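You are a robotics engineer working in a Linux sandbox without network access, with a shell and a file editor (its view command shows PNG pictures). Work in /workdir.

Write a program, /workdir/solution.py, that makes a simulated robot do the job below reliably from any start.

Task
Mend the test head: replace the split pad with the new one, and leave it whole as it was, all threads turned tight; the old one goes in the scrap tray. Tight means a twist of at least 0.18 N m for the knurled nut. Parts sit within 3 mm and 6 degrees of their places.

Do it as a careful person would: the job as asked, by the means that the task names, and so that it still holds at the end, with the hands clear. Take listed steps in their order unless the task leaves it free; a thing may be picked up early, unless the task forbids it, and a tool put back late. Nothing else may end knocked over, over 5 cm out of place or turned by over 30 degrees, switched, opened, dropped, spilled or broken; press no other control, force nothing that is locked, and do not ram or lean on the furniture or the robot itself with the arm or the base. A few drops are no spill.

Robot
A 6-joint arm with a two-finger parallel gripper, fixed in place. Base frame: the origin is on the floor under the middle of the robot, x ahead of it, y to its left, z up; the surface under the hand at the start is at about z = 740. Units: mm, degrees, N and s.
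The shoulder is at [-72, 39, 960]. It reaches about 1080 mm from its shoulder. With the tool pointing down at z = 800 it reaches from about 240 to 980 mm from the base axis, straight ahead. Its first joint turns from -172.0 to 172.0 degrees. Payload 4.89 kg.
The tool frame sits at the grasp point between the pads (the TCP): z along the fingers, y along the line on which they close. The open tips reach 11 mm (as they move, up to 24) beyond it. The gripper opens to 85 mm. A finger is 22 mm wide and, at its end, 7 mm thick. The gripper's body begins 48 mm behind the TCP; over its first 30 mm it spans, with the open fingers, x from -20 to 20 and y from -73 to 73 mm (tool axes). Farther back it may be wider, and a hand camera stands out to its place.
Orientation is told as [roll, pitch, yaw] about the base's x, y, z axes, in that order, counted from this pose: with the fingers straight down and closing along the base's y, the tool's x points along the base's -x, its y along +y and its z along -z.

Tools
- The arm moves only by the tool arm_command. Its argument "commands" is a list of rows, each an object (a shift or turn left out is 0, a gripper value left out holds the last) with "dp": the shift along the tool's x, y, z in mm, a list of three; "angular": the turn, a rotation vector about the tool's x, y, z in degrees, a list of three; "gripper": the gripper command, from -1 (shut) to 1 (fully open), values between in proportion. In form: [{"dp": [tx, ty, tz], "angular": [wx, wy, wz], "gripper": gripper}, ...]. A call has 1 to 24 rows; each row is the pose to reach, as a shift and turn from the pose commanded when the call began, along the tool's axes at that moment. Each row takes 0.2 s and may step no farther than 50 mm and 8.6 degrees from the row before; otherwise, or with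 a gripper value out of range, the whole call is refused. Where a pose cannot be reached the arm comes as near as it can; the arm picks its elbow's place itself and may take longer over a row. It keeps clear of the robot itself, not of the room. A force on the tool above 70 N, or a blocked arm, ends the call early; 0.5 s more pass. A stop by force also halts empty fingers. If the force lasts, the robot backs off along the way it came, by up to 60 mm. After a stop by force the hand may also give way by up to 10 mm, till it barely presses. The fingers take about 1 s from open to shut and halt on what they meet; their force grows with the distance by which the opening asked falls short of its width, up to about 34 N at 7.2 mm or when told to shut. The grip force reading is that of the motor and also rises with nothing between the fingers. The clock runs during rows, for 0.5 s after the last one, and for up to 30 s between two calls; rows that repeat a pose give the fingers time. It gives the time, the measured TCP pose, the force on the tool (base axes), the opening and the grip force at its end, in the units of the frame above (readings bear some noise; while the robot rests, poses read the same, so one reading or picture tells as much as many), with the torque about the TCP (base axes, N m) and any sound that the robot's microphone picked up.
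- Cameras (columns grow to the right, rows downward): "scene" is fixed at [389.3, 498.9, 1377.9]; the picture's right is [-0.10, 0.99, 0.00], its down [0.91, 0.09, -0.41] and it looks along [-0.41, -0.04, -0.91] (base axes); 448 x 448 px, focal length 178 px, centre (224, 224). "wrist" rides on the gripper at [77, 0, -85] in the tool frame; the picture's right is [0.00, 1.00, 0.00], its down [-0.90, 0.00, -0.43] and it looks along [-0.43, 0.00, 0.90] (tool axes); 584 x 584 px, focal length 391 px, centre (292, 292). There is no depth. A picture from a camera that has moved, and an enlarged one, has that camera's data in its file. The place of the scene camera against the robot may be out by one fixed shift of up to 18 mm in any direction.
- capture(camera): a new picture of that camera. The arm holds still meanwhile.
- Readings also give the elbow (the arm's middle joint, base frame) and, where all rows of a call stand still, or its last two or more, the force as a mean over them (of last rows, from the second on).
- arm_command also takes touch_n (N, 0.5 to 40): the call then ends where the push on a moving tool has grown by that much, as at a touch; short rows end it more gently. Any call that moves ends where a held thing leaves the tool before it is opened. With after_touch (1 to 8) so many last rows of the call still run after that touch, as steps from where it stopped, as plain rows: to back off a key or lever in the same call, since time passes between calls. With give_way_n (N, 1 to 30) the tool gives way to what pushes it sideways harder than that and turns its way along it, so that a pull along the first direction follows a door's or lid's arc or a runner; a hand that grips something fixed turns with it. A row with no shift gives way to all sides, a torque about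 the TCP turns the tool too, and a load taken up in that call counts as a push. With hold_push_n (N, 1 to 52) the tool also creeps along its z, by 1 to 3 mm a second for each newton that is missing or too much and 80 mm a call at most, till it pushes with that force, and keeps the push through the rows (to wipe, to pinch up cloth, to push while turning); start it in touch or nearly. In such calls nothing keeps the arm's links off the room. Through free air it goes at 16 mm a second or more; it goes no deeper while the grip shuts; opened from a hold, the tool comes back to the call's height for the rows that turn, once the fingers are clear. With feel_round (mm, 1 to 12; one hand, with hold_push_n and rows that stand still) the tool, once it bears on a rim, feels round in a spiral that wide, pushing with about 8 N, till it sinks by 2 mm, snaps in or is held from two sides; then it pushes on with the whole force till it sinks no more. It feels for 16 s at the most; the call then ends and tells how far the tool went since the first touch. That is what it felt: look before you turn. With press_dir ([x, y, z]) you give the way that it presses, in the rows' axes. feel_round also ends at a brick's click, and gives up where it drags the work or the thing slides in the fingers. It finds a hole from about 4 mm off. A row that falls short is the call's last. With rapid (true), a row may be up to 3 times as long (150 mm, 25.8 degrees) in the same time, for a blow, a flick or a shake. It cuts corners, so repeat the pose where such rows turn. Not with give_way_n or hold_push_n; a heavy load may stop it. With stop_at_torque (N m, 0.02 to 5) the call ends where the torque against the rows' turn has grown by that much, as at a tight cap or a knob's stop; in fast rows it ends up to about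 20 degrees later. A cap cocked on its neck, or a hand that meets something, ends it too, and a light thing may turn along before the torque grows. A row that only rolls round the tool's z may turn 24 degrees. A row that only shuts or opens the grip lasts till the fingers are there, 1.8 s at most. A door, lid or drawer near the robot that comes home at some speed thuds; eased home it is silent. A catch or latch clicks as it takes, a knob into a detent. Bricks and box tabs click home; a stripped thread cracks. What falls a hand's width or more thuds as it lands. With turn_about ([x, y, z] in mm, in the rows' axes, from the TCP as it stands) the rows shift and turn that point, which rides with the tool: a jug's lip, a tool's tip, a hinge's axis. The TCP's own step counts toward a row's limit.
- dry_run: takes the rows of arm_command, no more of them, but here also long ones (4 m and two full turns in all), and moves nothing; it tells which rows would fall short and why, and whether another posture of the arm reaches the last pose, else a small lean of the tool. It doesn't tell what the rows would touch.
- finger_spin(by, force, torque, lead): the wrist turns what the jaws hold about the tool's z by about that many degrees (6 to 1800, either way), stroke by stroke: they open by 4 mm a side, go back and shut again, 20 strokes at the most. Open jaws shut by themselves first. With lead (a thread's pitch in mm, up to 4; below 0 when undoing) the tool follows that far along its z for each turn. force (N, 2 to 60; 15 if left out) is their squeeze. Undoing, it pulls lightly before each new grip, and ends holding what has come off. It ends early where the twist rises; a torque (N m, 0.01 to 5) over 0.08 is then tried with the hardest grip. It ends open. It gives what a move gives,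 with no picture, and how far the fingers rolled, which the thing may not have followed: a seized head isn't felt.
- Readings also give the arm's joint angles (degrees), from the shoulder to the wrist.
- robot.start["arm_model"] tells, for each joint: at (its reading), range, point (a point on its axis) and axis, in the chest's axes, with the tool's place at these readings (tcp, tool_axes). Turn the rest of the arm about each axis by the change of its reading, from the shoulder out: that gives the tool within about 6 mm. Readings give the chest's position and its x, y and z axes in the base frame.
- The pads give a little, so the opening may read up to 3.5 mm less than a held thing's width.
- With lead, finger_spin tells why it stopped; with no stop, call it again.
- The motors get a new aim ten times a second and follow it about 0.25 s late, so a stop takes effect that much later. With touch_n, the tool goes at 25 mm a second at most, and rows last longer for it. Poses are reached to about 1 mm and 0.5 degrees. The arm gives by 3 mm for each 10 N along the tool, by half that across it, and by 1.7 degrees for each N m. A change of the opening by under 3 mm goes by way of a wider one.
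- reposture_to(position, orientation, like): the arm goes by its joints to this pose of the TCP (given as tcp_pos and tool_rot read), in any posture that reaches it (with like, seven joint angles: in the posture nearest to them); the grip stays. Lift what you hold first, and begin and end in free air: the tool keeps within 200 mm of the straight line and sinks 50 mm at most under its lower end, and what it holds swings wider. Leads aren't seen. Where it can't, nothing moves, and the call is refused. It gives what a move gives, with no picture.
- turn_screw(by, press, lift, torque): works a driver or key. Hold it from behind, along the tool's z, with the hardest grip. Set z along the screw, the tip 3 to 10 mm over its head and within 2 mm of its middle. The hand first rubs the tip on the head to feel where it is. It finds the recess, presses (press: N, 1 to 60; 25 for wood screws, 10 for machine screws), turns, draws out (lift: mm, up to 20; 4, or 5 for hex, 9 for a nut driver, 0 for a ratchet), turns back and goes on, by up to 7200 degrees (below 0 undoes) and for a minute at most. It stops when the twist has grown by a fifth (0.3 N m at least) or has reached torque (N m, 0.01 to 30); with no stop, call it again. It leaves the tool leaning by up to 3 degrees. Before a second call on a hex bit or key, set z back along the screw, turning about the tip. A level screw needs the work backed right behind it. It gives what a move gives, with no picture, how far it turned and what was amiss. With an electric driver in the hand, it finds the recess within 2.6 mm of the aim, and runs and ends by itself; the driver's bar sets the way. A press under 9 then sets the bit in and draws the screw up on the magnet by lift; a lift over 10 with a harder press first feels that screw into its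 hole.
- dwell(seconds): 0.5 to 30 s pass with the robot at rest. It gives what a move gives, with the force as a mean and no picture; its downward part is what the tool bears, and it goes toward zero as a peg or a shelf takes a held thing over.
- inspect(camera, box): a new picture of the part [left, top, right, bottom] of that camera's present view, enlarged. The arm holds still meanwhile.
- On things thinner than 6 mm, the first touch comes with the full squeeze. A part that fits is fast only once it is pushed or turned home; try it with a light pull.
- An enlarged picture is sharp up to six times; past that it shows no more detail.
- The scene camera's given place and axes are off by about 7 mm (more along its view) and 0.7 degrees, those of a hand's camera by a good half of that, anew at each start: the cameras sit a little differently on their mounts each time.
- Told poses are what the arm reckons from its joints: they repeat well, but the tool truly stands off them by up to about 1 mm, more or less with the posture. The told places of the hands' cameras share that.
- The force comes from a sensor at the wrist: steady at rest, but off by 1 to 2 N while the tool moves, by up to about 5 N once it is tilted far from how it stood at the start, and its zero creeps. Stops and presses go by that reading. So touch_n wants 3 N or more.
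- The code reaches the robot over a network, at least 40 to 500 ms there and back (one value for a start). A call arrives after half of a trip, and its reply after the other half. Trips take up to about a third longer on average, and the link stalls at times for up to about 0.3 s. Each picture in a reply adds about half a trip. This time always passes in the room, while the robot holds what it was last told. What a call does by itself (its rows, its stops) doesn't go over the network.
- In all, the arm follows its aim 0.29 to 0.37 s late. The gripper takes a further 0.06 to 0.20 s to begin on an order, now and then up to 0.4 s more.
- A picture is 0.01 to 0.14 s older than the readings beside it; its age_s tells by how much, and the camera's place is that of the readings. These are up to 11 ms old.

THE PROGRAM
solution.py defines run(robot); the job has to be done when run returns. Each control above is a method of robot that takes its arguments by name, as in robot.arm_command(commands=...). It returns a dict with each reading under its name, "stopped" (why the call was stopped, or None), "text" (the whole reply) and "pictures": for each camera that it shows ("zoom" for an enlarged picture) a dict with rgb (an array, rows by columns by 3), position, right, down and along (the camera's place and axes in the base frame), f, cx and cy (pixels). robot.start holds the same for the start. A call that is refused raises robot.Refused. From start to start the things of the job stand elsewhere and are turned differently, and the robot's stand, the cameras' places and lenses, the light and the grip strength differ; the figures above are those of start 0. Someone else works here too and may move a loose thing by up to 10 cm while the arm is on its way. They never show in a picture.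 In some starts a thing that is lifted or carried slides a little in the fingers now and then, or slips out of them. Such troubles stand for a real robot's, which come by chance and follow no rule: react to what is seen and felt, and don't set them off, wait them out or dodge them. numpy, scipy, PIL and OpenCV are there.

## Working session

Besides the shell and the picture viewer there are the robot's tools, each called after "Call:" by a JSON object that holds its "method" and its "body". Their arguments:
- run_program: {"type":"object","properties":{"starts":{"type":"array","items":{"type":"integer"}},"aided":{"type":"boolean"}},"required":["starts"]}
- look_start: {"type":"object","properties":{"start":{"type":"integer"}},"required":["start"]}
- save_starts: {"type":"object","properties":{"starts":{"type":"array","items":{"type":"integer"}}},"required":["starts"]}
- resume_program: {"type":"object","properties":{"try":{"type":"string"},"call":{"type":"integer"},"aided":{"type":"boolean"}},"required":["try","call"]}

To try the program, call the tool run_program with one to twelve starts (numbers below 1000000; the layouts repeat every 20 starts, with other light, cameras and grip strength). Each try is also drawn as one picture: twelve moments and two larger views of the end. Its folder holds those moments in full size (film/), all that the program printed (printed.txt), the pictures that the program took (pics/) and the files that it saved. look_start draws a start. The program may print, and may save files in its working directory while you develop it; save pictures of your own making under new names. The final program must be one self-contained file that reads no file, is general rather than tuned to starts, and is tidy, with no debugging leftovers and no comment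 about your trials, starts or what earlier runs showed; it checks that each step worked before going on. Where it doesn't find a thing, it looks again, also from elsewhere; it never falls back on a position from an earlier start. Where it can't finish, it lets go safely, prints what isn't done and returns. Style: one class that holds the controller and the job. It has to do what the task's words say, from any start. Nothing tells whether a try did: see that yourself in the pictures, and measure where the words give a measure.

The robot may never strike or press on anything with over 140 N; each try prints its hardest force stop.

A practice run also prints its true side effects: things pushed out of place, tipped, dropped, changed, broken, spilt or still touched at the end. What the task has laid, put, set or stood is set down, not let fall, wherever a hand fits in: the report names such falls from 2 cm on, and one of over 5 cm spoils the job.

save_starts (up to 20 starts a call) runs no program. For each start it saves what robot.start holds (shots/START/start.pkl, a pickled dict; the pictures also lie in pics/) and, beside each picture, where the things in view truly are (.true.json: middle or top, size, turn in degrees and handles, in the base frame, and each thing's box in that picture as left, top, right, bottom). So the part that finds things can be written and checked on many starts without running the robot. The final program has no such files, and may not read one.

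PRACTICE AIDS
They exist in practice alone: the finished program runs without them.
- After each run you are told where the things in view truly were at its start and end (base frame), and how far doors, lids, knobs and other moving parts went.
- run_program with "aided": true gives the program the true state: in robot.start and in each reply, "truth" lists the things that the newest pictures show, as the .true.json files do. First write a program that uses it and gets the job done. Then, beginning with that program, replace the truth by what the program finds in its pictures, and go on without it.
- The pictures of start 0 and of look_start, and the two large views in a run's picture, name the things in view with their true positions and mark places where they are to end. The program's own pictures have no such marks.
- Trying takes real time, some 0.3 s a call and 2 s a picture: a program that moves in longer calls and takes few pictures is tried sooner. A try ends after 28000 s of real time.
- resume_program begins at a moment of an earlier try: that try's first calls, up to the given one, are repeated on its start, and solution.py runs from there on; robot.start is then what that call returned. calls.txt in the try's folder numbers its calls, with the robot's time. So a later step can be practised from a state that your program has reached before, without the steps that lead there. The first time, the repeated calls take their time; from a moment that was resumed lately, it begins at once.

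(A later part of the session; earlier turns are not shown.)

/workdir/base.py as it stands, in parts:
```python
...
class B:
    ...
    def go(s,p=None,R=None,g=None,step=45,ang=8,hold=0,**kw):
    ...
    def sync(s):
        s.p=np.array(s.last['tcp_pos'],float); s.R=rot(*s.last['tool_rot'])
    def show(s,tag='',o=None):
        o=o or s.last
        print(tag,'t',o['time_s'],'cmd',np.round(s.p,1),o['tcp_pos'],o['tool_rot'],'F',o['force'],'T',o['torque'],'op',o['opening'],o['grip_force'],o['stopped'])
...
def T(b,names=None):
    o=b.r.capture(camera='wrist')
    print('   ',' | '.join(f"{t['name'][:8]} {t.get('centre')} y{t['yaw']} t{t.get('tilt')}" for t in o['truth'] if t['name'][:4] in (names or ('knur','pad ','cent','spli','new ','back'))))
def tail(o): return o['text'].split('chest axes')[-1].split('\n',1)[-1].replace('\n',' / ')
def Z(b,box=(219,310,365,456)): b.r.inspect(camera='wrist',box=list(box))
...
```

```bash
cd /workdir && sed -n 255,560p core.py
```

```text
            self.check_hold()
            if stopped:
                return stopped
        return None

    def check_hold(self):
        """Notes where the held part is, and notices when the fingers have lost it."""
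        if self.held:
            name, (p, R) = self.held.name, self.measured()
            self.at[name] = self.pose(p + R @ self.held.p, R @ self.held.R)
            if self.reading["opening"] < 8 or "left the tool" in (self.reading["stopped"] or ""):
                self.held = None
                raise self.Retry(f"the {name} slipped out of the fingers")

    def move(self, p, R=None, step=40.0, rest=0, **options):
        R = self.R if R is None else R
        return self.follow(self.line(self.p, self.R, p, R, step) + [(p, R)] * rest, **options)

    def touch(self, p, step=2.0, force=4.0):
        """Goes toward p till something is felt; tells whether it was."""
        return bool(self.move(p, step=step, touch_n=force))

    def rolled(self, angle, rise=0.0, step=22.5):
        """The poses of a roll about the tool's z, clockwise from above, with a steady rise."""
        n = int(np.ceil(abs(angle) / step)) or 1
        return [(self.p + UP * rise * k / n, self.R @ self.turn(UP * angle * k / n)) for k in range(1, n + 1)]

    def fingers(self, opening):
        if opening > SHUT:
            self.held = None
        self.follow([(self.p, self.R)], opening)

    def travel(self, p, R, opening=None):
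        """Up, across and down to a pose in free air, no higher than the things between require."""
        widest = max(self.reading["opening"], opening or 0)
        levels = np.arange(max(self.p[2], p[2]), max(self.p[2], p[2], self.bench + 320) + 1, 12)
        for level in levels:
            over = [np.r_[end[:2], level] for end in (self.p, p)]
            if self.hand_room([(over[0], self.R)] + self.line(over[0], self.R, over[1], R, 15), widest) > 10:
                break
        stops = [(self.p, self.R)]
        if level > self.p[2] + 1:
            stops.append((self.within_reach(over[0], self.R), self.R))
        if level > p[2] + 1:
            stops.append((self.within_reach(over[1], R), R))
        poses = []
        for start, end in zip(stops, stops[1:] + [(p, R)]):
            poses += self.line(*start, *end) + [end]
        stopped = self.follow(poses, opening)
        if stopped:
            raise self.Retry(f"a move was cut short ({stopped})")
        self.trim()

    def trim(self):
        """In free air, draws the reckoned command and the force's zero toward the readings."""
        p, R = self.measured()
        self.p = self.p + 0.5 * (p - self.p)
        self.R = self.turn(0.5 * self.turn_vector(R @ self.R.T)) @ self.R
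        self.idle_push += 0.4 * (self.push() - self.idle_push)

    # ------------------------------------------------------------------ pictures

    def eye(self, view, mount=None):
        """Sets the true place of a view's camera."""
        mount = self.mount if mount is None else mount
        view.p, view.R = view.told.p + view.told.R @ mount[:3], view.told.R @ self.turn(mount[3:6])
        return view

    @staticmethod
    def project(view, points):
        local = (points - view.p) @ view.R
        return local[..., :2] / np.maximum(local[..., 2:], 1.0) * view.f + view.centre

    @staticmethod
    def cast(view, pixels, z):
        """Where the rays through these pixels meet the level z."""
        rays = np.c_[(pixels - view.centre) / view.f, np.ones(len(pixels))] @ view.R.T
        return view.p + rays * ((z - view.p[2]) / np.minimum(rays[:, 2:], -0.05))

    @staticmethod
    def sample(image, pixels):
        return cv2.remap(image, pixels.astype(np.float32), None, cv2.INTER_LINEAR)

    def develop(self, picture):
        """A picture with its camera, its colours, its edges and the part that the hand leaves open."""
        told = self.pose(picture["position"], np.transpose([picture[key] for key in ("right", "down", "along")]))
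        view = self.eye(SimpleNamespace(told=told, f=picture["f"], tool=self.pose(*self.measured()),
                                        centre=np.array([picture["cx"], picture["cy"]]) - 0.5))
        view.rgb = cv2.GaussianBlur(np.asarray(picture["rgb"], np.float32), (0, 0), 1.0)
        view.hsv = cv2.cvtColor(view.rgb * self.gain / 255, cv2.COLOR_RGB2HSV)
        view.hsv[..., 0] = (view.hsv[..., 0] + 40) % 360 - 40
        view.tone = 22 * np.sqrt(view.rgb + 10)
        view.edges = self.edge_field(view.tone)
        half, tip = self.reading["opening"] / 2, self.tip(self.reading["opening"])
        view.open = np.ones(view.rgb.shape[:2], np.uint8)
        for side in (-1, 1):
            self.hide(view, view.open, [(sign * x, side * y, z) for sign in (-1, 1) for x, y, z in (
                (11.5, half, tip + 0.5), (11.5, half + 10, tip + 0.5), (20, half + 38, tip - 45),
                (20, 78, -60), (20, half, -60))])
        return view

    def hide(self, view, mask, points):
        """Clears from the mask what lies behind these points of the tool's frame."""
        pixels = self.project(view, view.tool.p + np.array(points) @ view.tool.R.T)
        cv2.fillConvexPoly(mask, cv2.convexHull(pixels.round().astype(np.int32)), 0)

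    def edge_field(self, tone):
        """Thin edges as vectors of twice their normal's angle, at most 1 long."""
        tone = cv2.GaussianBlur(tone, (0, 0), 0.8)
        gy, gx = np.gradient(tone, axis=(0, 1))
        double = np.stack([(gx * gx - gy * gy).mean(-1), 2 * (gx * gy).mean(-1)], -1)
        power = np.linalg.norm(double, axis=-1)
        angle = np.arctan2(double[..., 1], double[..., 0]) / 2
        normal = np.stack([np.cos(angle), np.sin(angle)], -1)
        pixels = np.stack(np.meshgrid(*map(np.arange, power.shape[::-1])), -1)
        ridge = (power >= self.sample(power, pixels + normal)) & (power >= self.sample(power, pixels - normal))
        return (double * (ridge / (power + 4 + 6 * np.median(power)))[..., None]).astype(np.float32)

    @staticmethod
    def coloured(view, colour):
        low, high = np.transpose(COLOURS[colour])
        return ((view.hsv >= low) & (view.hsv <= high)).all(-1).astype(np.uint8) & view.open

    def balance(self, view):
        """Takes the camera's colour cast from the bench mat."""
        mat = (np.abs(view.hsv[..., 0] - 168) < 32) & (view.hsv[..., 1] > 0.15) & (view.hsv[..., 2] > 0.25)
        if mat.mean() > 0.1:
            gain = MAT_TINT / np.median(view.rgb[mat], axis=0)
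            self.gain = (gain / gain[1]).astype(np.float32)

    def capture(self):
        """A whole wrist picture, which also goes into the map of the bench."""
        view = self.develop(self.robot.capture(camera="wrist")["pictures"]["wrist"])
        if self.held:
            self.hide(view, view.open, self.held_points())
        pixels = self.project(view, np.dstack([self.grid, np.full(self.mat.shape, self.bench)]))
        seen = self.sample(cv2.erode(view.open, np.ones((9, 9)), borderValue=0), pixels) > 0
        self.bare[seen] = self.sample(cv2.medianBlur(self.coloured(view, "mat"), 5), pixels)[seen] > 0
        self.mat |= cv2.morphologyEx(self.bare.astype(np.uint8), cv2.MORPH_OPEN, np.ones((5, 5))) > 0
        known = self.mat.copy()
        if self.head:                                   # the leaflet stands behind the head
            known |= np.linalg.norm(self.grid, axis=-1) < np.linalg.norm(self.head.p[:2]) - 40
        for thing, half in ((self.head, HEAD_BODY[0][:2]), (self.tray, TRAY_HALF)):
            if thing:
                known |= (np.abs((self.grid - thing.p[:2]) @ thing.R[:2, :2]) < np.add(half, 20)).all(-1)
        self.beyond = self.depth(~known) - self.depth(known)
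        return view

    def depth(self, region):
        return cv2.distanceTransform(region.astype(np.uint8), cv2.DIST_L2, 5) * self.cell

    def zoom(self, point, radius):
        """An enlarged wrist picture of what lies within radius of a point."""
        start, (p, R) = self.first_view, self.measured()
        as_at_start = start.tool.p + start.tool.R @ R.T @ (point - p)
        size = len(start.rgb)
        half = int(np.clip(radius * start.f / max((as_at_start - start.p) @ start.R[:, 2], 1), size / 12, size / 2))
        u, v = (int(c) for c in np.clip(self.project(start, as_at_start), half, size - half))
        reply = self.robot.inspect(camera="wrist", box=[u - half, v - half, u + half, v + half])
        return self.develop(reply["pictures"]["zoom"])

    def look_from(self, point, height, yaw=None):
        """Brings the camera about this high over a point, which then shows clear of the fingers."""
        R = self.axes(self.easy_yaw(point) if yaw is None else yaw) @ TOOL_DOWN
        p = point - R[:, 0] * (77 - 0.2 * height) + UP * (height - 85)
        opening = None if self.held else WIDE
        while self.hand_room([(p, R)], opening) < 15:
            p = p + UP * 15
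        self.travel(self.within_reach(p, R), R, opening)

    def easy_yaw(self, p):
        """The yaw nearest to the present one that leaves the wrist some play at p."""
        mid = self.mid_yaw(p)
        return np.clip(self.split(self.p, self.R)[1], mid - STROKE / 2, mid + STROKE / 2)

    # ------------------------------------------------------------------ fitting outlines

    @staticmethod
    def inside(shape, points):
        x, y, z = np.moveaxis(points, -1, 0)
        within = (z > 0.05) & (z < shape.height - 0.05)
        if shape.profile:
            radii, heights = np.transpose(shape.profile)
            r = np.hypot(x, y)
            return within & (r > shape.bore + 0.05) & (r < np.interp(z, heights, radii) - 0.05)
        for along, radius in shape.holes:
            within &= np.hypot(x - along, y) > radius + 0.05
        return within & (np.abs(x) < shape.half[0] - 0.05) & (np.abs(y) < shape.half[1] - 0.05)

    @staticmethod
    def curves(shape, eye):
        """Rows of point and tangent along a shape's creases and along its contour as seen from eye."""
        def circle(x, radius, z):
            a = np.linspace(0, 2 * np.pi, int(20 + 2 * radius), endpoint=False)
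            return np.c_[x + radius * np.cos(a), radius * np.sin(a), z + 0 * a, -np.sin(a), np.cos(a), 0 * a]

        def segment(a, b, spacing):
            way = np.subtract(b, a)
            length = np.linalg.norm(way)
            t = np.arange(spacing / 2, length, spacing)[:, None] / length
            return np.c_[a + t * way, np.tile(way / length, (len(t), 1))]

        if not shape.profile:
            corners = np.array([(1, 1), (-1, 1), (-1, -1), (1, -1), (1, 1)]) * shape.half
            return np.vstack([curve for z in (0, shape.height) for curve in
                              [circle(x, radius, z) for x, radius in shape.holes]
                              + [segment((*a, z), (*b, z), 3) for a, b in zip(corners, corners[1:])]])
        profile = np.array([(shape.bore, 0), *shape.profile, (shape.bore, shape.height)])
        normals = np.diff(profile, axis=0)[:, ::-1] * (1, -1)
        normals /= np.linalg.norm(normals, axis=1, keepdims=True)
        found = [circle(0, shape.bore, 0), circle(0, shape.bore, shape.height)]
        for (r, z), (r2, z2), below, above in zip(profile[1:], profile[2:], normals, normals[1:]):
            ring = circle(0, r, z)
            sight = np.c_[ring[:, :2] @ eye[:2] / r - r, eye[2] - ring[:, 2]]
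            found.append(ring[(below @ above < 0.8) | ((sight @ below) * (sight @ above) < 0)])
            graze = (r - above[1] * (eye[2] - z) / max(above[0], 1e-6)) / max(np.hypot(*eye[:2]), 1e-6)
            if above[0] > 0.1 and abs(graze) < 1:
                for a in np.arctan2(eye[1], eye[0]) + np.arccos(graze) * np.array([-1, 1]):
                    found.append(segment((r * np.cos(a), r * np.sin(a), z), (r2 * np.cos(a), r2 * np.sin(a), z2), 1.5))
        return np.vstack(found)

    def outline(self, view, model, pose):
        """The edge points and tangents of a model, a list of (shape, offset), that the view shows."""
        eye = pose.R.T @ (view.p - pose.p)
        rows = np.vstack([self.curves(shape, eye - offset) + np.r_[offset, 0, 0, 0] for shape, offset in model])
        sight = eye - rows[:, :3]
        sight /= np.linalg.norm(sight, axis=1, keepdims=True)
        rays = rows[:, None, :3] + sight[:, None] * np.r_[0.4, 0.8, 1.4, 2:46:2][:, None]
        rows = rows[~np.any([self.inside(shape, rays - offset) for shape, offset in model], axis=(0, 2))]
        points, tangents = pose.p + rows[:, :3] @ pose.R.T, rows[:, 3:] @ pose.R.T
        shown = self.sample(view.open, self.project(view, points)[None])[0] > 0
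        return points[shown], tangents[shown]

    def trace(self, view, points, tangents):
        pixels = self.project(view, points)
        normals = (self.project(view, points + 0.1 * tangents) - pixels)[:, ::-1] * (1, -1)
        return pixels, normals / np.maximum(np.linalg.norm(normals, axis=1, keepdims=True), 1e-9)

    def snap(self, view, pixels, normals, reach):
        """For each pixel, the offset along its normal to the likeliest edge, and that edge's weight."""
        steps = np.arange(-np.ceil(reach) - 3, np.ceil(reach) + 3.1, 0.5)
        across = pixels[:, None] + normals[:, None] * steps[:, None]
        along = (normals[:, ::-1] * (1, -1))[:, None]
        tones = np.mean([self.sample(view.tone, across + along * k) for k in (-1.5, 0, 1.5)], axis=0)
        slope = np.sqrt(((tones[:, 4:] - tones[:, :-4]) ** 2).mean(-1)) / 2
        left, mid, right, steps = slope[:, :-2], slope[:, 1:-1], slope[:, 2:], steps[3:-3]
        merit = ((mid >= left) & (mid > right)) * np.sqrt(mid) * mid / (mid + 2) * np.exp(-0.5 * (steps / reach) ** 2)
        best = np.arange(len(pixels)), merit.argmax(1)
        bend = np.minimum(left[best] + right[best] - 2 * mid[best], -1e-6)
        offsets = steps[best[1]] + np.clip(0.25 * (left[best] - right[best]) / bend, -0.5, 0.5)
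        return offsets, (merit[best] > 0) * mid[best] ** 2 / (mid[best] ** 2 + 2.5)

    def refine(self, view, model, pose, moves, turns, slack):
        """Draws the model onto the picture's edges; support is the share of its outline that is seen."""
        scale = view.f / np.linalg.norm(pose.p - view.p)
        near = max(0.35 * scale, 1.2)
        for reach in np.maximum(slack * scale * np.array([1, 1, 0.7, 0.5, 0.35, 0.25, 0.25]), 1.5 * near):
            points, tangents = self.outline(view, model, pose)
            if len(points) < 25:
                return self.pose(pose.p, pose.R, support=0.0)
            pixels, normals = self.trace(view, points, tangents)
            offsets, weights = self.snap(view, pixels, normals, reach)
            flows = list(moves) + [np.cross(np.radians(axis), points - pose.p) for axis in turns]
            slopes = np.transpose([((self.project(view, points + 0.1 * flow) - pixels) * normals).sum(1) * 10
                                   for flow in flows])
            change = np.zeros(len(flows))
            for spread in reach * np.array([1, 0.5, 0.3, 0.3]):
                w = weights / (1 + ((offsets - slopes @ change) / spread) ** 2) ** 2
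                change = np.linalg.solve(slopes.T * w @ slopes + np.eye(len(flows)) * 0.01 * scale ** 2,
                                         slopes.T @ (w * offsets))
            spin = change[len(moves):] @ np.reshape(turns, (-1, 3))
            pose = self.pose(pose.p + change[:len(moves)] @ np.array(moves), self.turn(spin) @ pose.R)
        fits = weights * np.exp(-((offsets - slopes @ change) / near) ** 2)
        return self.pose(pose.p, pose.R, support=fits.mean())

    def match(self, view, model, guesses, span, moves=(EX, EY), turns=()):
        """The model's best pose, sought within span of the guesses along the first two moves."""
        scale = view.f / np.linalg.norm(guesses[0].p - view.p)
        ticks = np.linspace(-span, span, 21)
        shifts = (ticks[:, None, None] * moves[0] + ticks[:, None] * moves[1]).reshape(-1, 3)
        field = cv2.GaussianBlur(view.edges, (0, 0), max(0.06 * span * scale, 1.2))
        rough = []
        for guess in guesses:
            points, tangents = self.outline(view, model, guess)
            if len(points) >= 25:
                nx, ny = self.trace(view, points, tangents)[1].T
                found = self.sample(field, self.project(view, points + shifts[:, None]))
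                scores = (found[..., 0] * (nx * nx - ny * ny) + found[..., 1] * 2 * nx * ny).mean(1)
                rough.append(self.pose(guess.p + shifts[scores.argmax()], guess.R, score=scores.max()))
        fine = [self.refine(view, model, pose, moves, turns, max(0.15 * span, 1.2))
                for pose in sorted(rough, key=lambda pose: -pose.score)[:3]]
        return max(fine, key=lambda pose: pose.support, default=self.pose(guesses[0].p, guesses[0].R, support=0.0))

    def match_part(self, view, name, *search):
        """As match, for one part; support is nil where the part's colour isn't there."""
        shape, colour, _ = PARTS[name]
        pose = self.match(view, [(shape, np.zeros(3))], *search)
        if pose.support:
            pixels = self.project(view, self.outline(view, [(shape, np.zeros(3))], pose)[0])
            body = cv2.fillConvexPoly(np.zeros_like(view.open), cv2.convexHull(pixels.astype(np.int32)), 1) & view.open
            pose.support *= (self.coloured(view, colour) & body).sum() > 0.3 * body.sum()
        return pose

    def patches(self, view, colour, height, least, most):
        """Patches of a colour, with mat or tray beside them, whose length and width lie between these."""
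        mask = cv2.morphologyEx(self.coloured(view, colour), cv2.MORPH_OPEN, np.ones((3, 3)))
```

```bash
cd /workdir && sed -n 560,790p core.py
```

```text
        mask = cv2.morphologyEx(self.coloured(view, colour), cv2.MORPH_OPEN, np.ones((3, 3)))
        mask = cv2.morphologyEx(mask, cv2.MORPH_CLOSE, np.ones((5, 5)))
        ground_colour, found = self.coloured(view, "mat") | self.coloured(view, "red"), []
        for contour in cv2.findContours(mask, cv2.RETR_EXTERNAL, cv2.CHAIN_APPROX_SIMPLE)[0]:
            ground = self.cast(view, contour[:, 0], self.bench + height)[:, :2].astype(np.float32)
            middle, size, yaw = cv2.minAreaRect(ground)
            size, yaw = (size, yaw) if size[0] >= size[1] else (size[::-1], yaw + 90)
            if np.less(size, least).any() or np.greater(size, most).any():
                continue
            rim = cv2.drawContours(np.zeros_like(mask), [contour], 0, 1, 15) > mask
            if ground_colour[rim].mean() > 0.15 and cv2.contourArea(ground) > 0.3 * size[0] * size[1]:
                found.append(self.pose((*middle, self.bench), self.axes(yaw), size=size))
        return found

    # ------------------------------------------------------------------ finding things

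    def search(self, point, near=True):
        """Whole pictures of the bench at a point, and then farther and farther round it."""
        point = np.r_[point[:2], self.bench]
        if near:
            self.look_from(point, 260)
            yield self.capture()
        for radius, count, swing in ((0, 1, 40), (0, 1, -60), (210, 6, 0), (430, 10, 0)):
            for k in range(count):
                aim = point + self.axes(self.bearing(point) + 360 * k / count)[:, 0] * radius
                if 330 < np.linalg.norm(aim[:2]) < 1050:
                    self.look_from(aim, 370, self.mid_yaw(aim) + swing)
                    yield self.capture()

    @staticmethod
    def head_model(names):
        return [(PARTS[name][0], np.array([PARTS[name][2], 0, PARTS[name][0].seat], float)) for name in names]

    def rough_place(self):
        """Where the scene camera shows something blue amid the mat, or else a point ahead of the arm."""
        view = self.develop(self.robot.start["pictures"]["scene"])
        view.open[:] = 1
        blue, mat = self.coloured(view, "blue"), self.coloured(view, "mat")
        pixels = self.project(view, np.dstack([self.grid, np.full(self.mat.shape, self.bench + 40)]))
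        blue, mat = (self.sample(mask.astype(np.float32), pixels) for mask in (blue & (view.hsv[..., 1] > 0.52), mat))
        merit = cv2.blur(blue, (25, 25)) * np.minimum(cv2.blur(mat, (100, 100)), 0.4) ** 3
        merit[np.abs(np.linalg.norm(self.grid, axis=-1) - 680) > 300] = 0
        if merit.max() < 1e-3:
            return self.p * 680 / np.linalg.norm(self.p[:2])
        return self.grid[np.unravel_index(merit.argmax(), merit.shape)]

    def find_head(self):
        model = self.head_model((*NUTS, "holder", "nose"))
        for view in self.search(self.rough_place(), near=False):
            self.balance(view)
            for patch in self.patches(view, "blue", 60, (115, 40), (300, 220)):
                guesses = [self.pose(patch.p, self.axes(yaw)) for yaw in range(-90, 90, 5)]
                head = self.match(view, model, guesses, 45, (EX, EY), (UP,))
                close = self.zoom(head.p + UP * HOLDER.seat, 95)
                sight = (close.p - head.p - UP * HOLDER.seat) / (close.p[2] - head.p[2] - HOLDER.seat)
                guesses = [self.pose(head.p + sight * rise, head.R) for rise in range(-30, 31, 6)]
                head = self.match(close, model, guesses, 10, (EX, EY, sight), (UP,))
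                if head.support > 0.45:
                    return head
        raise self.Unfinished("the test head was not found")

    def set_head(self, p, R):
        self.head, self.bench = self.pose(p, R), p[2]
        self.at.update({name: self.pose(self.seat(name), R) for name in PARTS if name != "new pad"})

    def calibrate(self):
        """Finds the head's exact pose and the camera's true mount, from five sides and one touch."""
        whole, rounds = self.head_model((*NUTS, "holder", "nose")), self.head_model((*NUTS, "nose"))
        sightings = []
        for swing, back, side, height in ((0, 20, 0, 250), (-125, 45, 0, 175), (-50, 35, 25, 185),
                                          (35, -10, 0, 180), (125, 45, -20, 175)):
            R = self.axes(self.mid_yaw(self.head.p) + swing) @ TOOL_DOWN
            self.travel(self.within_reach(self.head.p + R @ [back, side, -height], R), R, WIDE)
            view = self.zoom(self.head.p + UP * NOSE.seat, 80)
            seen = self.match(view, whole, [self.head], 12, (EX, EY, UP), (UP,))
            if seen.support > 0.4:
                points, tangents = self.outline(view, rounds, seen)
                local = (points - seen.p) @ seen.R
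                tops = local[:, 2] > NUT.seat + NUT.height - 0.1
                pixels, normals = self.trace(view, points[tops], tangents[tops])
                offsets, weights = self.snap(view, pixels, normals, 3)
                sightings.append((view, local[tops], pixels + normals * offsets[:, None], normals * weights[:, None]))
        if len(sightings) < 4:
            raise self.Retry("the test head was not seen clearly")
        self.adjust(sightings, None)
        top = self.seat(NUTS[0]) + UP * (NUT.height + self.tip(SHUT))
        self.travel(top + UP * 20, self.R, SHUT)
        if not self.touch(top - UP * 12, step=1.5):
            raise self.Retry("the nut was not felt where it was seen")
        self.move(self.p - UP * 1.2, rest=1)
        felt = self.bench + self.measured()[0][2] - top[2]
        self.move(self.p + UP * 20)
        self.adjust(sightings, felt)

    def adjust(self, sightings, bench):
        """Fits mount and head to the sighted edges; the height of the bench is used if it was felt."""
        def misses(x):
            edges = [((self.project(self.eye(view, x), x[6:9] + local @ self.axes(x[9]).T) - pixels) * normals).sum(1)
                     for view, local, pixels, normals in sightings]
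            return np.concatenate(edges + [x[:3] * 0.05, [0 if bench is None else 30 * (x[8] - bench)]])

        start = np.r_[self.mount, self.head.p, self.bearing(self.head.R[:, 0])]
        fit = least_squares(misses, least_squares(misses, start).x, loss="cauchy", f_scale=0.6)
        if np.median(np.abs(fit.fun)) > 1.2:
            raise self.Retry("the views of the test head disagree")
        self.mount = fit.x[:6]
        self.eye(self.first_view)
        self.set_head(fit.x[6:9], self.axes(fit.x[9]))

    def find_tray(self):
        for view in self.search((self.tray or self.head).p, near=bool(self.tray)):
            trays = self.patches(view, "red", TRAY_RIM - 2, (108, 88), (138, 120))
            if trays:
                self.tray = min(trays, key=lambda tray: np.linalg.norm(tray.p - self.head.p))
                return view
        raise self.Unfinished("the scrap tray was not found")

    def in_tray(self, p):
        return bool(self.tray) and (np.abs((p - self.tray.p) @ self.tray.R)[:2] < np.subtract(TRAY_HALF, 8)).all()

    def see_on_head(self, name):
        """The part's pose on its stud, or None if it isn't there."""
        shape, seat = PARTS[name][0], self.seat(name)
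        R = self.axes(self.easy_yaw(seat)) @ TOOL_DOWN
        self.travel(np.r_[seat[:2], self.bench + 165], R, WIDE)
        view = self.zoom(seat + UP * shape.height, shape.half[0] + 20)
        guesses = [self.pose(seat + UP * rise, self.head.R) for rise in np.arange(-1, shape.entry - shape.seat, 1.5)]
        pose = self.match_part(view, name, guesses, 1.5, (R[:, 1], UP))
        return pose if pose.support > 0.4 else None

    def see_lying(self, name, point):
        """The part's pose where it lies near a point, whichever way up, or None if it isn't there."""
        shape = PARTS[name][0]
        ground = self.bench + TRAY_FLOOR * self.in_tray(point)
        view = self.zoom(np.r_[point[:2], ground + shape.height / 2], shape.half[0] + 22)
        found = []
        for tilt in shape.rests:
            lowest = min(self.axes(0, tilt)[2] @ (r, 0, z) for r, z in shape.profile or [(0, 0)])
            yaws = range(0, 180, 4) if shape is HOLDER else range(0, 360, 10) if tilt % 180 else [0]
            guesses = []
            for yaw in yaws:
                R = self.axes(yaw, tilt)
                guesses.append(self.pose((*(point - R[:, 2] * shape.height / 2)[:2], ground - lowest), R))
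            found.append(self.match_part(view, name, guesses, 12, (EX, EY), (UP,) * (len(yaws) > 1)))
        pose = max(found, key=lambda pose: pose.support)
        return pose if pose.support > 0.45 else None

    def locate(self, name):
        """Looks for a part where it was last known and then all round, and notes its pose."""
        shape, colour, _ = PARTS[name]
        last = self.at.get(name, self.head)
        pose = self.see_on_head(name) if name in self.at and np.linalg.norm(last.p - self.seat(name)) < 70 else None
        others = [other.p for key, other in self.at.items() if key != name and PARTS[key][1] == colour]
        sizes = ((120, 35), (155, 65)) if shape is HOLDER else ((12, 7), (52, 48))
        for view in () if pose else self.search(last.p, near=name in self.at):
            patches = self.patches(view, colour, shape.height * 0.7, *sizes)
            for patch in sorted(patches, key=lambda patch: np.linalg.norm(patch.p - last.p))[:6]:
                if not pose and all(np.linalg.norm(patch.p - other) > 12 for other in others):
                    pose = self.see_lying(name, patch.p)
            if pose:
                break
        if not pose:
            raise self.Unfinished(f"the {name} was not found")
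        if shape is HOLDER and pose.R[:, 0] @ last.R[:, 0] < 0:
            pose.R = pose.R @ self.axes(180)
        self.at[name] = pose
        return pose

    def see_held(self):
        """Measures how the held part sits in the fingers."""
        name, (p, R) = self.held.name, self.measured()
        shape = PARTS[name][0]
        waist, axes = p + R @ (self.held.p + self.held.R[:, 2] * shape.waist), R @ self.held.R
        view = self.zoom(waist, 75 if shape is HOLDER else 34)
        turns = (R[:, 1], R[:, 2]) if shape is HOLDER else (R[:, 1],)
        for span, swing in ((4, 6), (14, 36)):
            tilted = [self.turn(R[:, 1] * angle) @ axes for angle in range(-swing, swing + 1, 3)]
            guesses = [self.pose(waist - each[:, 2] * shape.waist, each) for each in tilted]
            pose = self.match_part(view, name, guesses, span, (R[:, 0], R[:, 2], R[:, 1]), turns)
            if pose.support > 0.6:
                break
        if pose.support < 0.4:
            self.fingers(SHUT)
            raise self.Retry(f"the {name} sits askew in the fingers")
        self.held = self.pose(R.T @ (pose.p - p), R.T @ pose.R, name=name)

    # ------------------------------------------------------------------ handling parts

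    def grip_point(self, shape, pose, R):
        """Where the TCP goes to take a part that stands or lies at pose with the tool turned to R."""
        slant, upright = abs(R[2, 0]), self.tilt(pose.R) < 10
        waist = pose.p + pose.R[:, 2] * shape.waist
        depth = (shape.waist - shape.floor - 11 * slant) / -R[2, 2] if upright else 4.0
        depth = min(depth, (waist[2] - self.bench - 1.3 - 11 * slant) / -R[2, 2])
        return waist + R[:, 2] * (depth - self.tip(shape.width))

    def grasp(self, name, R, point):
        """Goes down over a part from just above it, shuts the fingers and checks their width."""
        shape, pose = PARTS[name][0], self.at[name]
        if self.touch(point, step=5, force=6) and np.linalg.norm(self.p - point) > 2.5:
            raise self.Retry(f"the fingers met something on their way round the {name}")
        self.fingers(SHUT)
        if not shape.width - 3 < self.reading["opening"] < 2 * shape.half[1] + 2:
            self.fingers(2 * shape.half[1] + 14)
            raise self.Retry(f"the fingers missed the {name}")
        axes = pose.R
        if shape is not HOLDER:
            axes = axes @ self.axes(self.bearing(axes.T @ R[:, 1]) - 90)
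        self.held = self.pose(R.T @ (pose.p - self.p), R.T @ axes, name=name)

    def grasp_on_head(self, name, yaw=None):
        shape, pose = PARTS[name][0], self.at[name]
        if yaw is None:
            yaw = self.holder_yaw() if shape is HOLDER else self.easy_yaw(pose.p)
        R = self.axes(yaw) @ TOOL_DOWN
        point = self.grip_point(shape, pose, R)
        self.travel(np.r_[point[:2], max(self.bench + 160, point[2] + 25)], R, shape.width + 16)
        self.grasp(name, R, point)

    def holder_yaw(self):
        """The yaw across the head that suits the wrist best."""
        mid = self.mid_yaw(self.head.p)
        return mid + (self.bearing(self.head.R[:, 0]) - mid + 90) % 180 - 90

    def choose(self, options, opening, skip=None):
        """Of (cost, p, R), the cheapest tool pose with room round the hand that the arm reaches."""
        rated = []
        for cost, p, R in options:
            room = self.hand_room([(p, R), (p - R[:, 2] * 35, R)], opening, skip)
            if room > -3:
                rated.append((cost + 40 * max(0, 14 - room), p, R))
```

```bash
cd /workdir && cut -c1-190 runs/009_start0/printed.txt | head -120
```

```text
[0 c0] == survey
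  [4 c3] find_head -> <[225.7  680.91 743.23] yaw-0.5 tilt0.0 s0.71> 
  [12 c7] find_tray -> . <[450.58 642.7  743.23] yaw7.4 tilt0.0 s-1.00>[131.18  99.75]
  [33 c17] adjust . None -> None [ -2.23 -20.32  47.88  -0.23  -0.03  -0.67] <[227.29 684.7  691.95] yaw0.2 tilt0.0 s-1.00>
      c18 {} [173.8, 684.6, 880.3] [0.0, 0.1, -169.4] F[-0.9, -1.6, 1.3] Tz0.01 op0.0 in row 7: the force on the tool passed its
Trying again: a move was cut short (stopped in row 7: the force on the tool passed its limit at 70 N (the readings are from after the stop); the commanded pose is now the measured one).
[36 c18] == recover
[38 c19] == survey
  [42 c22] find_head -> <[227.53 684.8  691.75] yaw0.2 tilt0.0 s0.72> 
  [47 c24] find_tray -> . <[460.61 643.08 691.75] yaw8.1 tilt0.0 s-1.00>[120.42 100.47]
  [68 c34] adjust . None -> None [-2.98 -3.05 12.86  0.01  0.18 -0.94] <[227.35 684.78 730.49] yaw0.4 tilt0.0 s-1.00>
      c36 {'touch_n': 4.0} [174.7, 684.5, 880.3] [0.0, 0.1, -169.6] F[-0.4, 0.4, 0.7] Tz0.01 op0.0 in row 10: the force on the tool changed b
  [76 c38] adjust . 739.80 -> None [-2.97  0.93  4.5  -0.01  0.18 -0.95] <[227.36 684.81 739.8 ] yaw0.5 tilt0.0 s-1.00>
  [84 c43] see_lying new pad [349.88 538.32 739.8 ] -> <[354.88 533.46 739.8 ] yaw0.0 tilt0.0 s0.82> 
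[84 c43] == remove first nut False
      c47 {'stop_at_torque': 1.5} [175.5, 684.9, 866.6] [0.0, 0.2, -155.7] F[3.6, 3.0, -6.2] Tz-0.03 op27.7 
      c54 {'stop_at_torque': 1.5} [175.5, 684.9, 867.5] [0.1, 0.2, -155.6] F[3.5, 2.1, -5.6] Tz-0.02 op27.7 
      c61 {'stop_at_torque': 1.5} [175.5, 684.9, 868.3] [0.1, 0.2, -155.1] F[3.3, 1.3, -5.2] Tz-0.03 op27.7 
      c68 {'stop_at_torque': 1.5} [174.9, 684.5, 868.8] [-0.3, 0.1, -155.5] F[3.5, 4.7, -6.5] Tz-0.01 op27.7 
      c75 {'stop_at_torque': 1.5} [175.5, 684.6, 869.5] [-0.1, -0.1, -155.5] F[3.5, 4.8, -6.2] Tz-0.03 op27.7 
      c82 {'stop_at_torque': 1.5} [175.9, 685.1, 870.3] [0.1, 0.2, -155.4] F[5.6, 3.1, -6.4] Tz-0.02 op27.7 
      c89 {'stop_at_torque': 1.5} [175.8, 684.8, 871.1] [-0.1, 0.4, -155.6] F[6.0, 6.1, -6.6] Tz-0.04 op27.7 
      c96 {'stop_at_torque': 1.5} [175.4, 684.9, 871.5] [-0.2, -0.1, -155.1] F[3.8, 0.7, -6.4] Tz-0.02 op27.7 
      c103 {'stop_at_torque': 1.5} [174.6, 684.6, 876.0] [-0.2, 0.2, -155.5] F[-0.2, 0.5, -0.3] Tz-0.01 op27.7 
      c108 {'touch_n': 4.0} [187.9, 540.3, 767.5] [0.0, 0.1, -155.5] F[-0.3, 0.0, 0.7] Tz0.02 op27.7 in row 5: the force on the tool changed by
  [218 c110] set_down [188.  540.  739.8] -> True 
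[218 c110] == remove second nut False
      c115 {'stop_at_torque': 1.5} [281.9, 685.0, 866.5] [0.2, 0.0, -166.5] F[6.0, -2.3, -5.2] Tz-0.02 op27.3 
      c122 {'stop_at_torque': 1.5} [281.6, 684.8, 867.1] [0.0, 0.1, -167.0] F[3.8, 1.8, -7.9] Tz-0.02 op27.3 
      c129 {'stop_at_torque': 1.5} [282.0, 685.0, 867.4] [0.2, 0.0, -166.6] F[5.9, 2.6, -8.9] Tz-0.02 op27.3 
      c136 {'stop_at_torque': 1.5} [281.9, 685.0, 868.7] [0.1, 0.1, -166.3] F[3.3, 1.3, -5.4] Tz-0.02 op27.3 
      c143 {'stop_at_torque': 1.5} [281.6, 684.7, 869.5] [0.2, 0.2, -167.1] F[2.8, -1.2, -5.1] Tz-0.02 op27.3 
      c150 {'stop_at_torque': 1.5} [281.3, 684.7, 870.2] [0.1, 0.2, -167.1] F[3.8, 2.5, -6.6] Tz-0.01 op27.3 
      c157 {'stop_at_torque': 1.5} [282.6, 685.1, 871.1] [-0.1, 0.1, -166.4] F[6.2, 1.9, -6.5] Tz-0.01 op27.3 
      c164 {'stop_at_torque': 1.5} [282.4, 685.1, 871.7] [0.3, 0.2, -166.5] F[5.6, -0.4, -6.4] Tz0.0 op27.3 
      c171 {'stop_at_torque': 1.5} [280.3, 685.1, 875.7] [-0.1, 0.0, -166.7] F[-0.8, -0.4, -1.2] Tz-0.01 op27.3 
      c176 {'touch_n': 4.0} [103.9, 576.0, 766.7] [-0.1, 0.0, -166.7] F[0.0, -0.1, 0.3] Tz0.02 op27.3 in row 6: the force on the tool changed by
  [357 c178] set_down [104.  576.  739.8] -> True 
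[357 c178] == remove holder False
      c186 {'touch_n': 4.0} [15.9, 668.5, 762.5] [-0.1, 0.2, 0.5] F[-0.1, 0.1, -0.2] Tz0.0 op44.1 in row 6: the force on the tool changed by
  [384 c188] set_down [ 16.  668.  739.8] -> True 
[384 c188] == remove nose False
      c192 {'touch_n': 35} [227.3, 684.9, 886.4] [0.0, -0.2, 0.5] F[0.2, -0.9, 0.8] Tz0.0 op20.7  heard: pop
      c195 {'touch_n': 4.0} [271.7, 540.5, 765.7] [0.0, -0.2, 0.5] F[-0.3, -0.5, 0.4] Tz0.0 op20.7 in row 6: the force on the tool changed by
  [403 c197] set_down [272.  540.  739.8] -> True 
[403 c197] == remove split pad False
  [416 c203] find_tray -> . <[460.15 642.1  739.8 ] yaw8.5 tilt0.0 s-1.00>[120.08 100.2 ]
      c206 {'touch_n': 4.0} [460.4, 642.1, 778.3] [0.2, -0.1, 0.5] F[-0.7, 0.3, 0.9] Tz0.01 op26.5 in row 7: the force on the tool changed by
  [426 c208] set_down [460.15 642.1  743.8 ] -> True 
  [428 c210] find_tray -> . <[459.99 642.23 739.8 ] yaw8.4 tilt0.0 s-1.00>[120.13 100.28]
  [430 c213] see_lying split pad [458.27 641.32 739.8 ] -> <[459.91 641.62 743.8 ] yaw0.0 tilt0.0 s0.84> 
[430 c213] == install new pad
  [433 c216] see_lying new pad [351.68 532.44 739.8 ] -> <[353.72 532.42 739.8 ] yaw0.0 tilt0.0 s0.86> 
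  [442 c222] see_held -> None [-0.   -0.05 33.84] lean -0.3 s0.90
  [446 c224] see_held -> None [-0.1  -0.13 34.41] lean -0.2 s0.87
      c227 {'touch_n': 5} [227.5, 685.2, 853.7] [-0.1, 0.1, 0.5] F[-0.9, -0.8, 1.8] Tz-0.01 op26.1 in row 22: the force on the tool changed b
  [459 c231] see_on_head new pad -> <[227.37 684.75 819.4 ] yaw0.5 tilt0.0 s0.79> [ 0.   -0.06 -0.4 ]
[459 c231] == install nose
  [462 c234] see_lying nose [270.1  539.66 739.8 ] -> <[271.39 539.85 739.8 ] yaw0.0 tilt0.0 s0.85> 
  [471 c240] see_held -> None [ 0.46 -0.02 24.67] lean 0.1 s0.89
  [474 c242] see_held -> None [ 0.14  0.39 23.56] lean 0.2 s0.83
      c245 {'touch_n': 5} [227.1, 684.7, 870.7] [0.2, -0.3, 0.5] F[-1.1, -0.2, 0.3] Tz0.01 op20.7 in row 8: the force on the tool changed by heard: snap
      c246 {'hold_push_n': 14} [227.1, 684.8, 870.6] [0.1, -0.3, 0.6] F[-5.1, -4.9, 14.8] Tz0.03 op20.7 
      c253 {'hold_push_n': 24} [227.1, 684.8, 870.4] [0.0, -0.4, 0.5] F[-6.6, -6.2, 23.0] Tz-0.01 op20.7 
      c260 {'hold_push_n': 34} [227.5, 684.8, 868.5] [0.2, -0.6, 0.5] F[-3.8, -7.8, 33.0] Tz-0.01 op20.7 
Trying again: the nose does not hold on its pin.
[512 c266] == recover
      c267 {} [227.6, 685.1, 868.8] [0.2, -0.6, 0.5] F[0.1, 0.0, -0.5] Tz-0.01 op34.7  heard: pop
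[517 c268] == install nose
  [519 c270] see_on_head nose -> <[227.36 684.97 845.2 ] yaw0.5 tilt0.0 s0.71> [-0.    0.16 -0.6 ]
      c273 {} [227.6, 684.6, 868.6] [-0.1, 0.2, 0.5] F[-0.2, -1.7, 4.4] Tz0.0 op20.7  heard: snap
      c274 {'touch_n': 35} [227.6, 684.9, 881.8] [-0.1, 0.2, 0.5] F[0.3, 0.2, -0.3] Tz-0.02 op20.7  heard: pop
  [527 c275] see_held -> None [ 0.79 -0.32 22.52] lean 0.1 s0.82
  [529 c277] see_held -> None [ 1.31 -0.27 22.17] lean -0.0 s0.82
      c280 {'touch_n': 5} [228.1, 684.9, 869.7] [0.0, -0.2, 0.5] F[-1.1, -0.3, 2.3] Tz0.01 op20.7 in row 7: the force on the tool changed by
      c281 {'hold_push_n': 14} [228.0, 685.1, 868.4] [0.0, -0.1, 0.5] F[-4.2, -4.2, 15.9] Tz-0.01 op20.7  heard: snap
      c288 {'hold_push_n': 24} [227.9, 685.0, 868.4] [0.1, -0.2, 0.5] F[-5.3, -5.7, 23.9] Tz-0.01 op20.7 
      c295 {'hold_push_n': 34} [227.8, 685.0, 868.3] [0.2, -0.3, 0.5] F[-5.9, -8.1, 34.0] Tz-0.03 op20.7 
Trying again: the nose does not hold on its pin.
[567 c301] == recover
      c302 {} [227.8, 685.2, 868.6] [0.0, -0.2, 0.5] F[0.2, -0.2, 0.4] Tz0.0 op34.7  heard: pop
[572 c303] == install nose
  [574 c305] see_on_head nose -> <[227.36 685.17 845.14] yaw0.5 tilt0.0 s0.71> [-0.    0.36 -0.66]
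      c308 {} [227.3, 684.9, 868.2] [0.1, -0.4, 0.4] F[-0.5, -1.7, 4.9] Tz-0.02 op20.7  heard: snap
      c309 {'touch_n': 35} [227.1, 684.8, 881.6] [0.0, -0.2, 0.5] F[-0.3, 0.2, 0.1] Tz-0.02 op20.7  heard: pop
  [582 c310] see_held -> None [ 0.76 -0.2  21.96] lean 0.6 s0.81
  [584 c312] see_held -> None [ 0.9  -0.15 22.1 ] lean 0.5 s0.81
      c315 {'touch_n': 5} [227.6, 684.8, 869.0] [0.0, -0.7, 0.5] F[-0.8, -0.8, 0.1] Tz-0.01 op20.7 in row 8: the force on the tool changed by
      c316 {'hold_push_n': 14} [227.6, 685.1, 868.5] [0.1, -0.7, 0.5] F[-4.5, -3.0, 13.6] Tz-0.03 op20.7 
      c323 {'hold_push_n': 24} [227.5, 685.1, 868.5] [0.1, -0.7, 0.5] F[-5.7, -5.7, 23.5] Tz-0.01 op20.7  heard: snap
      c330 {'hold_push_n': 34} [227.6, 685.1, 868.2] [0.1, -0.8, 0.4] F[-6.8, -8.1, 33.6] Tz-0.04 op20.7 
Trying again: the nose does not hold on its pin.
[622 c336] == recover
      c337 {} [227.5, 685.2, 868.4] [0.0, -0.7, 0.5] F[0.4, 0.1, 0.0] Tz-0.02 op34.7  heard: pop
[627 c338] == install nose
  [629 c340] see_on_head nose -> <[227.36 685.12 845.26] yaw0.5 tilt0.0 s0.72> [-0.    0.31 -0.54]
  [637 c345] see_held -> None [ 0.8   0.13 22.43] lean 0.0 s0.81
  [639 c347] see_held -> None [ 0.87 -0.06 22.35] lean 0.0 s0.79
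      c350 {'touch_n': 5} [227.7, 684.9, 869.7] [0.0, -0.1, 0.5] F[-0.5, -0.3, 0.7] Tz-0.01 op20.7 in row 7: the force on the tool changed by
      c351 {'hold_push_n': 14} [227.6, 685.1, 868.2] [0.1, -0.1, 0.5] F[-4.4, -4.1, 15.3] Tz-0.01 op20.7 
      c358 {'hold_push_n': 24} [227.6, 685.2, 868.2] [0.1, -0.1, 0.5] F[-5.1, -5.8, 23.4] Tz-0.04 op20.7  heard: snap
      c365 {'hold_push_n': 34} [227.5, 685.1, 868.2] [0.2, -0.2, 0.5] F[-6.2, -8.7, 35.8] Tz-0.03 op20.7 
Trying again: the nose does not hold on its pin.
[677 c371] == recover
      c372 {} [227.3, 685.2, 868.4] [0.0, -0.1, 0.5] F[0.3, -0.2, 0.3] Tz-0.01 op34.7  heard: pop
[682 c373] == install nose
  [684 c375] see_on_head nose -> <[227.36 685.03 845.26] yaw0.5 tilt0.0 s0.70> [-0.    0.22 -0.54]
  [691 c380] see_held -> None [ 1.01 -0.04 22.31] lean 0.6 s0.81
  [694 c382] see_held -> None [ 1.14 -0.29 22.31] lean 0.5 s0.82
      c385 {'touch_n': 5} [228.0, 684.8, 868.8] [0.1, -0.6, 0.5] F[0.0, 0.5, 0.2] Tz-0.01 op20.7 in row 8: the force on the tool changed by
      c386 {'hold_push_n': 14} [227.6, 684.9, 868.5] [0.0, -0.6, 0.4] F[-4.3, -3.6, 14.7] Tz-0.05 op20.7  heard: snap
      c393 {'hold_push_n': 24} [227.6, 684.8, 868.4] [0.3, -0.6, 0.5] F[-5.1, -7.4, 25.4] Tz-0.04 op20.7 
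      c400 {'hold_push_n': 34} [227.6, 684.8, 868.3] [0.3, -0.7, 0.4] F[-5.8, -8.4, 33.8] Tz-0.05 op20.7 
Trying again: the nose does not hold on its pin.
[732 c406] == recover
      c407 {} [227.4, 684.9, 868.6] [0.4, -0.7, 0.5] F[-0.1, -0.7, 0.7] Tz-0.01 op34.3  heard: pop
[737 c408] == install nose
  [738 c410] see_on_head nose -> <[227.36 685.06 844.73] yaw0.5 tilt0.0 s0.71> [-0.    0.25 -1.07]
      c413 {} [227.0, 685.0, 868.4] [-0.2, 0.2, 0.4] F[-0.5, -1.4, 5.4] Tz-0.03 op20.3  heard: snap
      c414 {'touch_n': 35} [227.3, 684.9, 882.2] [-0.2, 0.3, 0.4] F[0.2, 0.0, -0.1] Tz-0.02 op20.3  heard: pop
```

```bash
cd /workdir && sed -n 238,270p runs/009_start0/calls.txt | cut -c1-220; cut -c1-190 runs/009_start0/printed.txt | tail -32
cat > exp7.py <<'EOF'
def run(robot):
    b=B(robot)
    print(robot.start.keys()); print(robot.start['text'])
    T(b)
    o=b.go(hold=2); b.show('rest'); print(tail(o))
    o=b.go(g=35/85*2-1); b.show('open'); print(tail(o)); print(o.keys())
    T(b); Z(b)
    o=b.go([b.p[0],b.p[1],b.p[2]+30],step=10); b.show('up'); print(tail(o))
    T(b); Z(b)
    o=robot.dwell(seconds=3); print(tail(o)); T(b)
    # press with shut fingertips
    o=b.go(g=-1)
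    o=b.go([b.p[0],b.p[1],864+23.5-6],step=1.5,touch_n=4); b.show('touch'); print(tail(o)); T(b)
    o=b.go(hold=6,hold_push_n=10); b.show('push'); print(tail(o)); T(b); b.sync()
    o=b.go([b.p[0],b.p[1],b.p[2]+20],step=5); b.show('up'); print(tail(o)); T(b)
    o=b.go([b.p[0],b.p[1],864+23.5-6],step=1.5,touch_n=4); b.show('touch'); print(tail(o)); T(b)
    o=b.go(hold=8,hold_push_n=25); b.show('push'); print(tail(o)); T(b); b.sync()
    o=b.go([b.p[0],b.p[1],b.p[2]+20],step=5); b.show('up'); print(tail(o)); T(b)
EOF
cat base.py exp7.py > solution.py
```

```text
238 469.6 s arm_command
239 470.9 s arm_command
240 471.2 s inspect
241 474.1 s arm_command
242 474.3 s inspect
243 476.2 s arm_command
244 477.2 s arm_command
245 479.6 s arm_command
246 482.1 s arm_command
247 483.5 s arm_command
248 485.0 s arm_command
249 486.5 s arm_command
250 488.0 s arm_command
251 489.4 s arm_command
252 490.5 s arm_command
253 493.0 s arm_command
254 494.4 s arm_command
255 495.9 s arm_command
256 497.4 s arm_command
257 498.8 s arm_command
258 500.3 s arm_command
259 501.4 s arm_command
260 503.9 s arm_command
261 505.3 s arm_command
262 506.8 s arm_command
263 508.3 s arm_command
264 509.8 s arm_command
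265 511.2 s arm_command
266 512.3 s arm_command
267 514.7 s arm_command
268 517.3 s arm_command
269 519.0 s arm_command
270 519.3 s inspect
      c420 {'touch_n': 5} [227.1, 685.0, 869.8] [0.2, -0.1, 0.4] F[-0.5, -0.8, 0.3] Tz0.0 op20.3 in row 8: the force on the tool changed by
      c421 {'hold_push_n': 14} [227.6, 684.8, 868.4] [0.3, -0.1, 0.4] F[-2.9, -2.5, 13.3] Tz0.0 op20.3 
      c428 {'hold_push_n': 24} [227.6, 685.0, 868.4] [0.3, -0.1, 0.4] F[-5.4, -5.8, 24.1] Tz-0.04 op20.3  heard: snap
      c435 {'hold_push_n': 34} [227.5, 684.9, 868.3] [0.4, -0.1, 0.4] F[-7.2, -8.4, 35.4] Tz-0.05 op20.3 
Trying again: the nose does not hold on its pin.
[786 c441] == recover
      c442 {} [227.4, 685.1, 868.6] [0.2, -0.1, 0.4] F[-1.3, -1.1, 0.2] Tz-0.01 op34.3  heard: pop
[791 c443] == install nose
  [793 c445] see_on_head nose -> <[227.36 685.15 845.6 ] yaw0.5 tilt0.0 s0.73> [-0.    0.35 -0.2 ]
      c448 {} [227.1, 684.8, 868.8] [0.2, -0.2, 0.5] F[-0.5, -3.4, 4.4] Tz0.01 op20.3  heard: snap
      c449 {'touch_n': 35} [227.0, 684.9, 882.0] [0.2, -0.1, 0.4] F[0.1, 0.4, 0.2] Tz-0.01 op20.3  heard: pop
  [801 c450] see_held -> None [ 0.46  0.05 22.51] lean 0.6 s0.83
  [803 c452] see_held -> None [ 0.56  0.2  22.51] lean 0.4 s0.84
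      c455 {'touch_n': 5} [227.2, 684.8, 868.7] [0.3, -0.1, 0.5] F[-1.1, 1.2, -0.4] Tz0.0 op20.3 in row 8: the force on the tool changed by heard: snap
      c456 {'hold_push_n': 14} [227.2, 684.8, 868.7] [0.3, -0.2, 0.4] F[-2.3, -2.4, 13.5] Tz-0.02 op20.3 
      c463 {'hold_push_n': 24} [227.1, 684.8, 868.6] [0.3, -0.2, 0.4] F[-3.2, -5.8, 24.1] Tz-0.04 op20.3 
      c470 {'hold_push_n': 34} [227.1, 684.8, 868.4] [0.4, -0.3, 0.4] F[-4.3, -8.1, 34.5] Tz-0.03 op20.3 
Trying again: the nose does not hold on its pin.
[841 c476] == recover
      c477 {} [227.2, 684.9, 868.6] [0.5, -0.3, 0.4] F[-0.8, -0.2, 0.2] Tz-0.01 op34.3  heard: pop
[846 c478] == install nose
  [848 c480] see_on_head nose -> <[227.36 685.02 845.09] yaw0.5 tilt0.0 s0.75> [-0.    0.21 -0.71]
  [856 c485] see_held -> None [ 0.85 -0.04 21.86] lean 0.6 s0.82
  [858 c487] see_held -> None [ 1.18 -0.18 21.96] lean 0.5 s0.85
      c490 {'touch_n': 5} [227.5, 685.0, 868.6] [-0.1, -0.3, 0.4] F[-1.6, -1.0, -0.1] Tz0.0 op20.3 in row 8: the force on the tool changed by heard: snap
      c491 {'hold_push_n': 14} [227.4, 684.9, 868.4] [0.1, -0.3, 0.5] F[-5.2, -4.5, 14.5] Tz-0.01 op20.3 
      c498 {'hold_push_n': 24} [227.3, 684.9, 868.4] [0.1, -0.3, 0.5] F[-5.4, -6.2, 23.2] Tz0.0 op20.3 
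      c505 {'hold_push_n': 34} [227.3, 684.8, 868.3] [0.3, -0.4, 0.4] F[-6.4, -8.9, 33.3] Tz-0.01 op20.3 
Trying again: the nose does not hold on its pin.
Stopped: a step failed too often. Not done: fit the nose; fit the holder; fit the first nut; fit the second nut; tighten the second nut; tighten the first nut.
[896 c511] == recover
      c512 {} [227.5, 685.2, 868.6] [0.3, -0.4, 0.5] F[-0.2, -0.6, 0.6] Tz-0.01 op34.3  heard: pop
```

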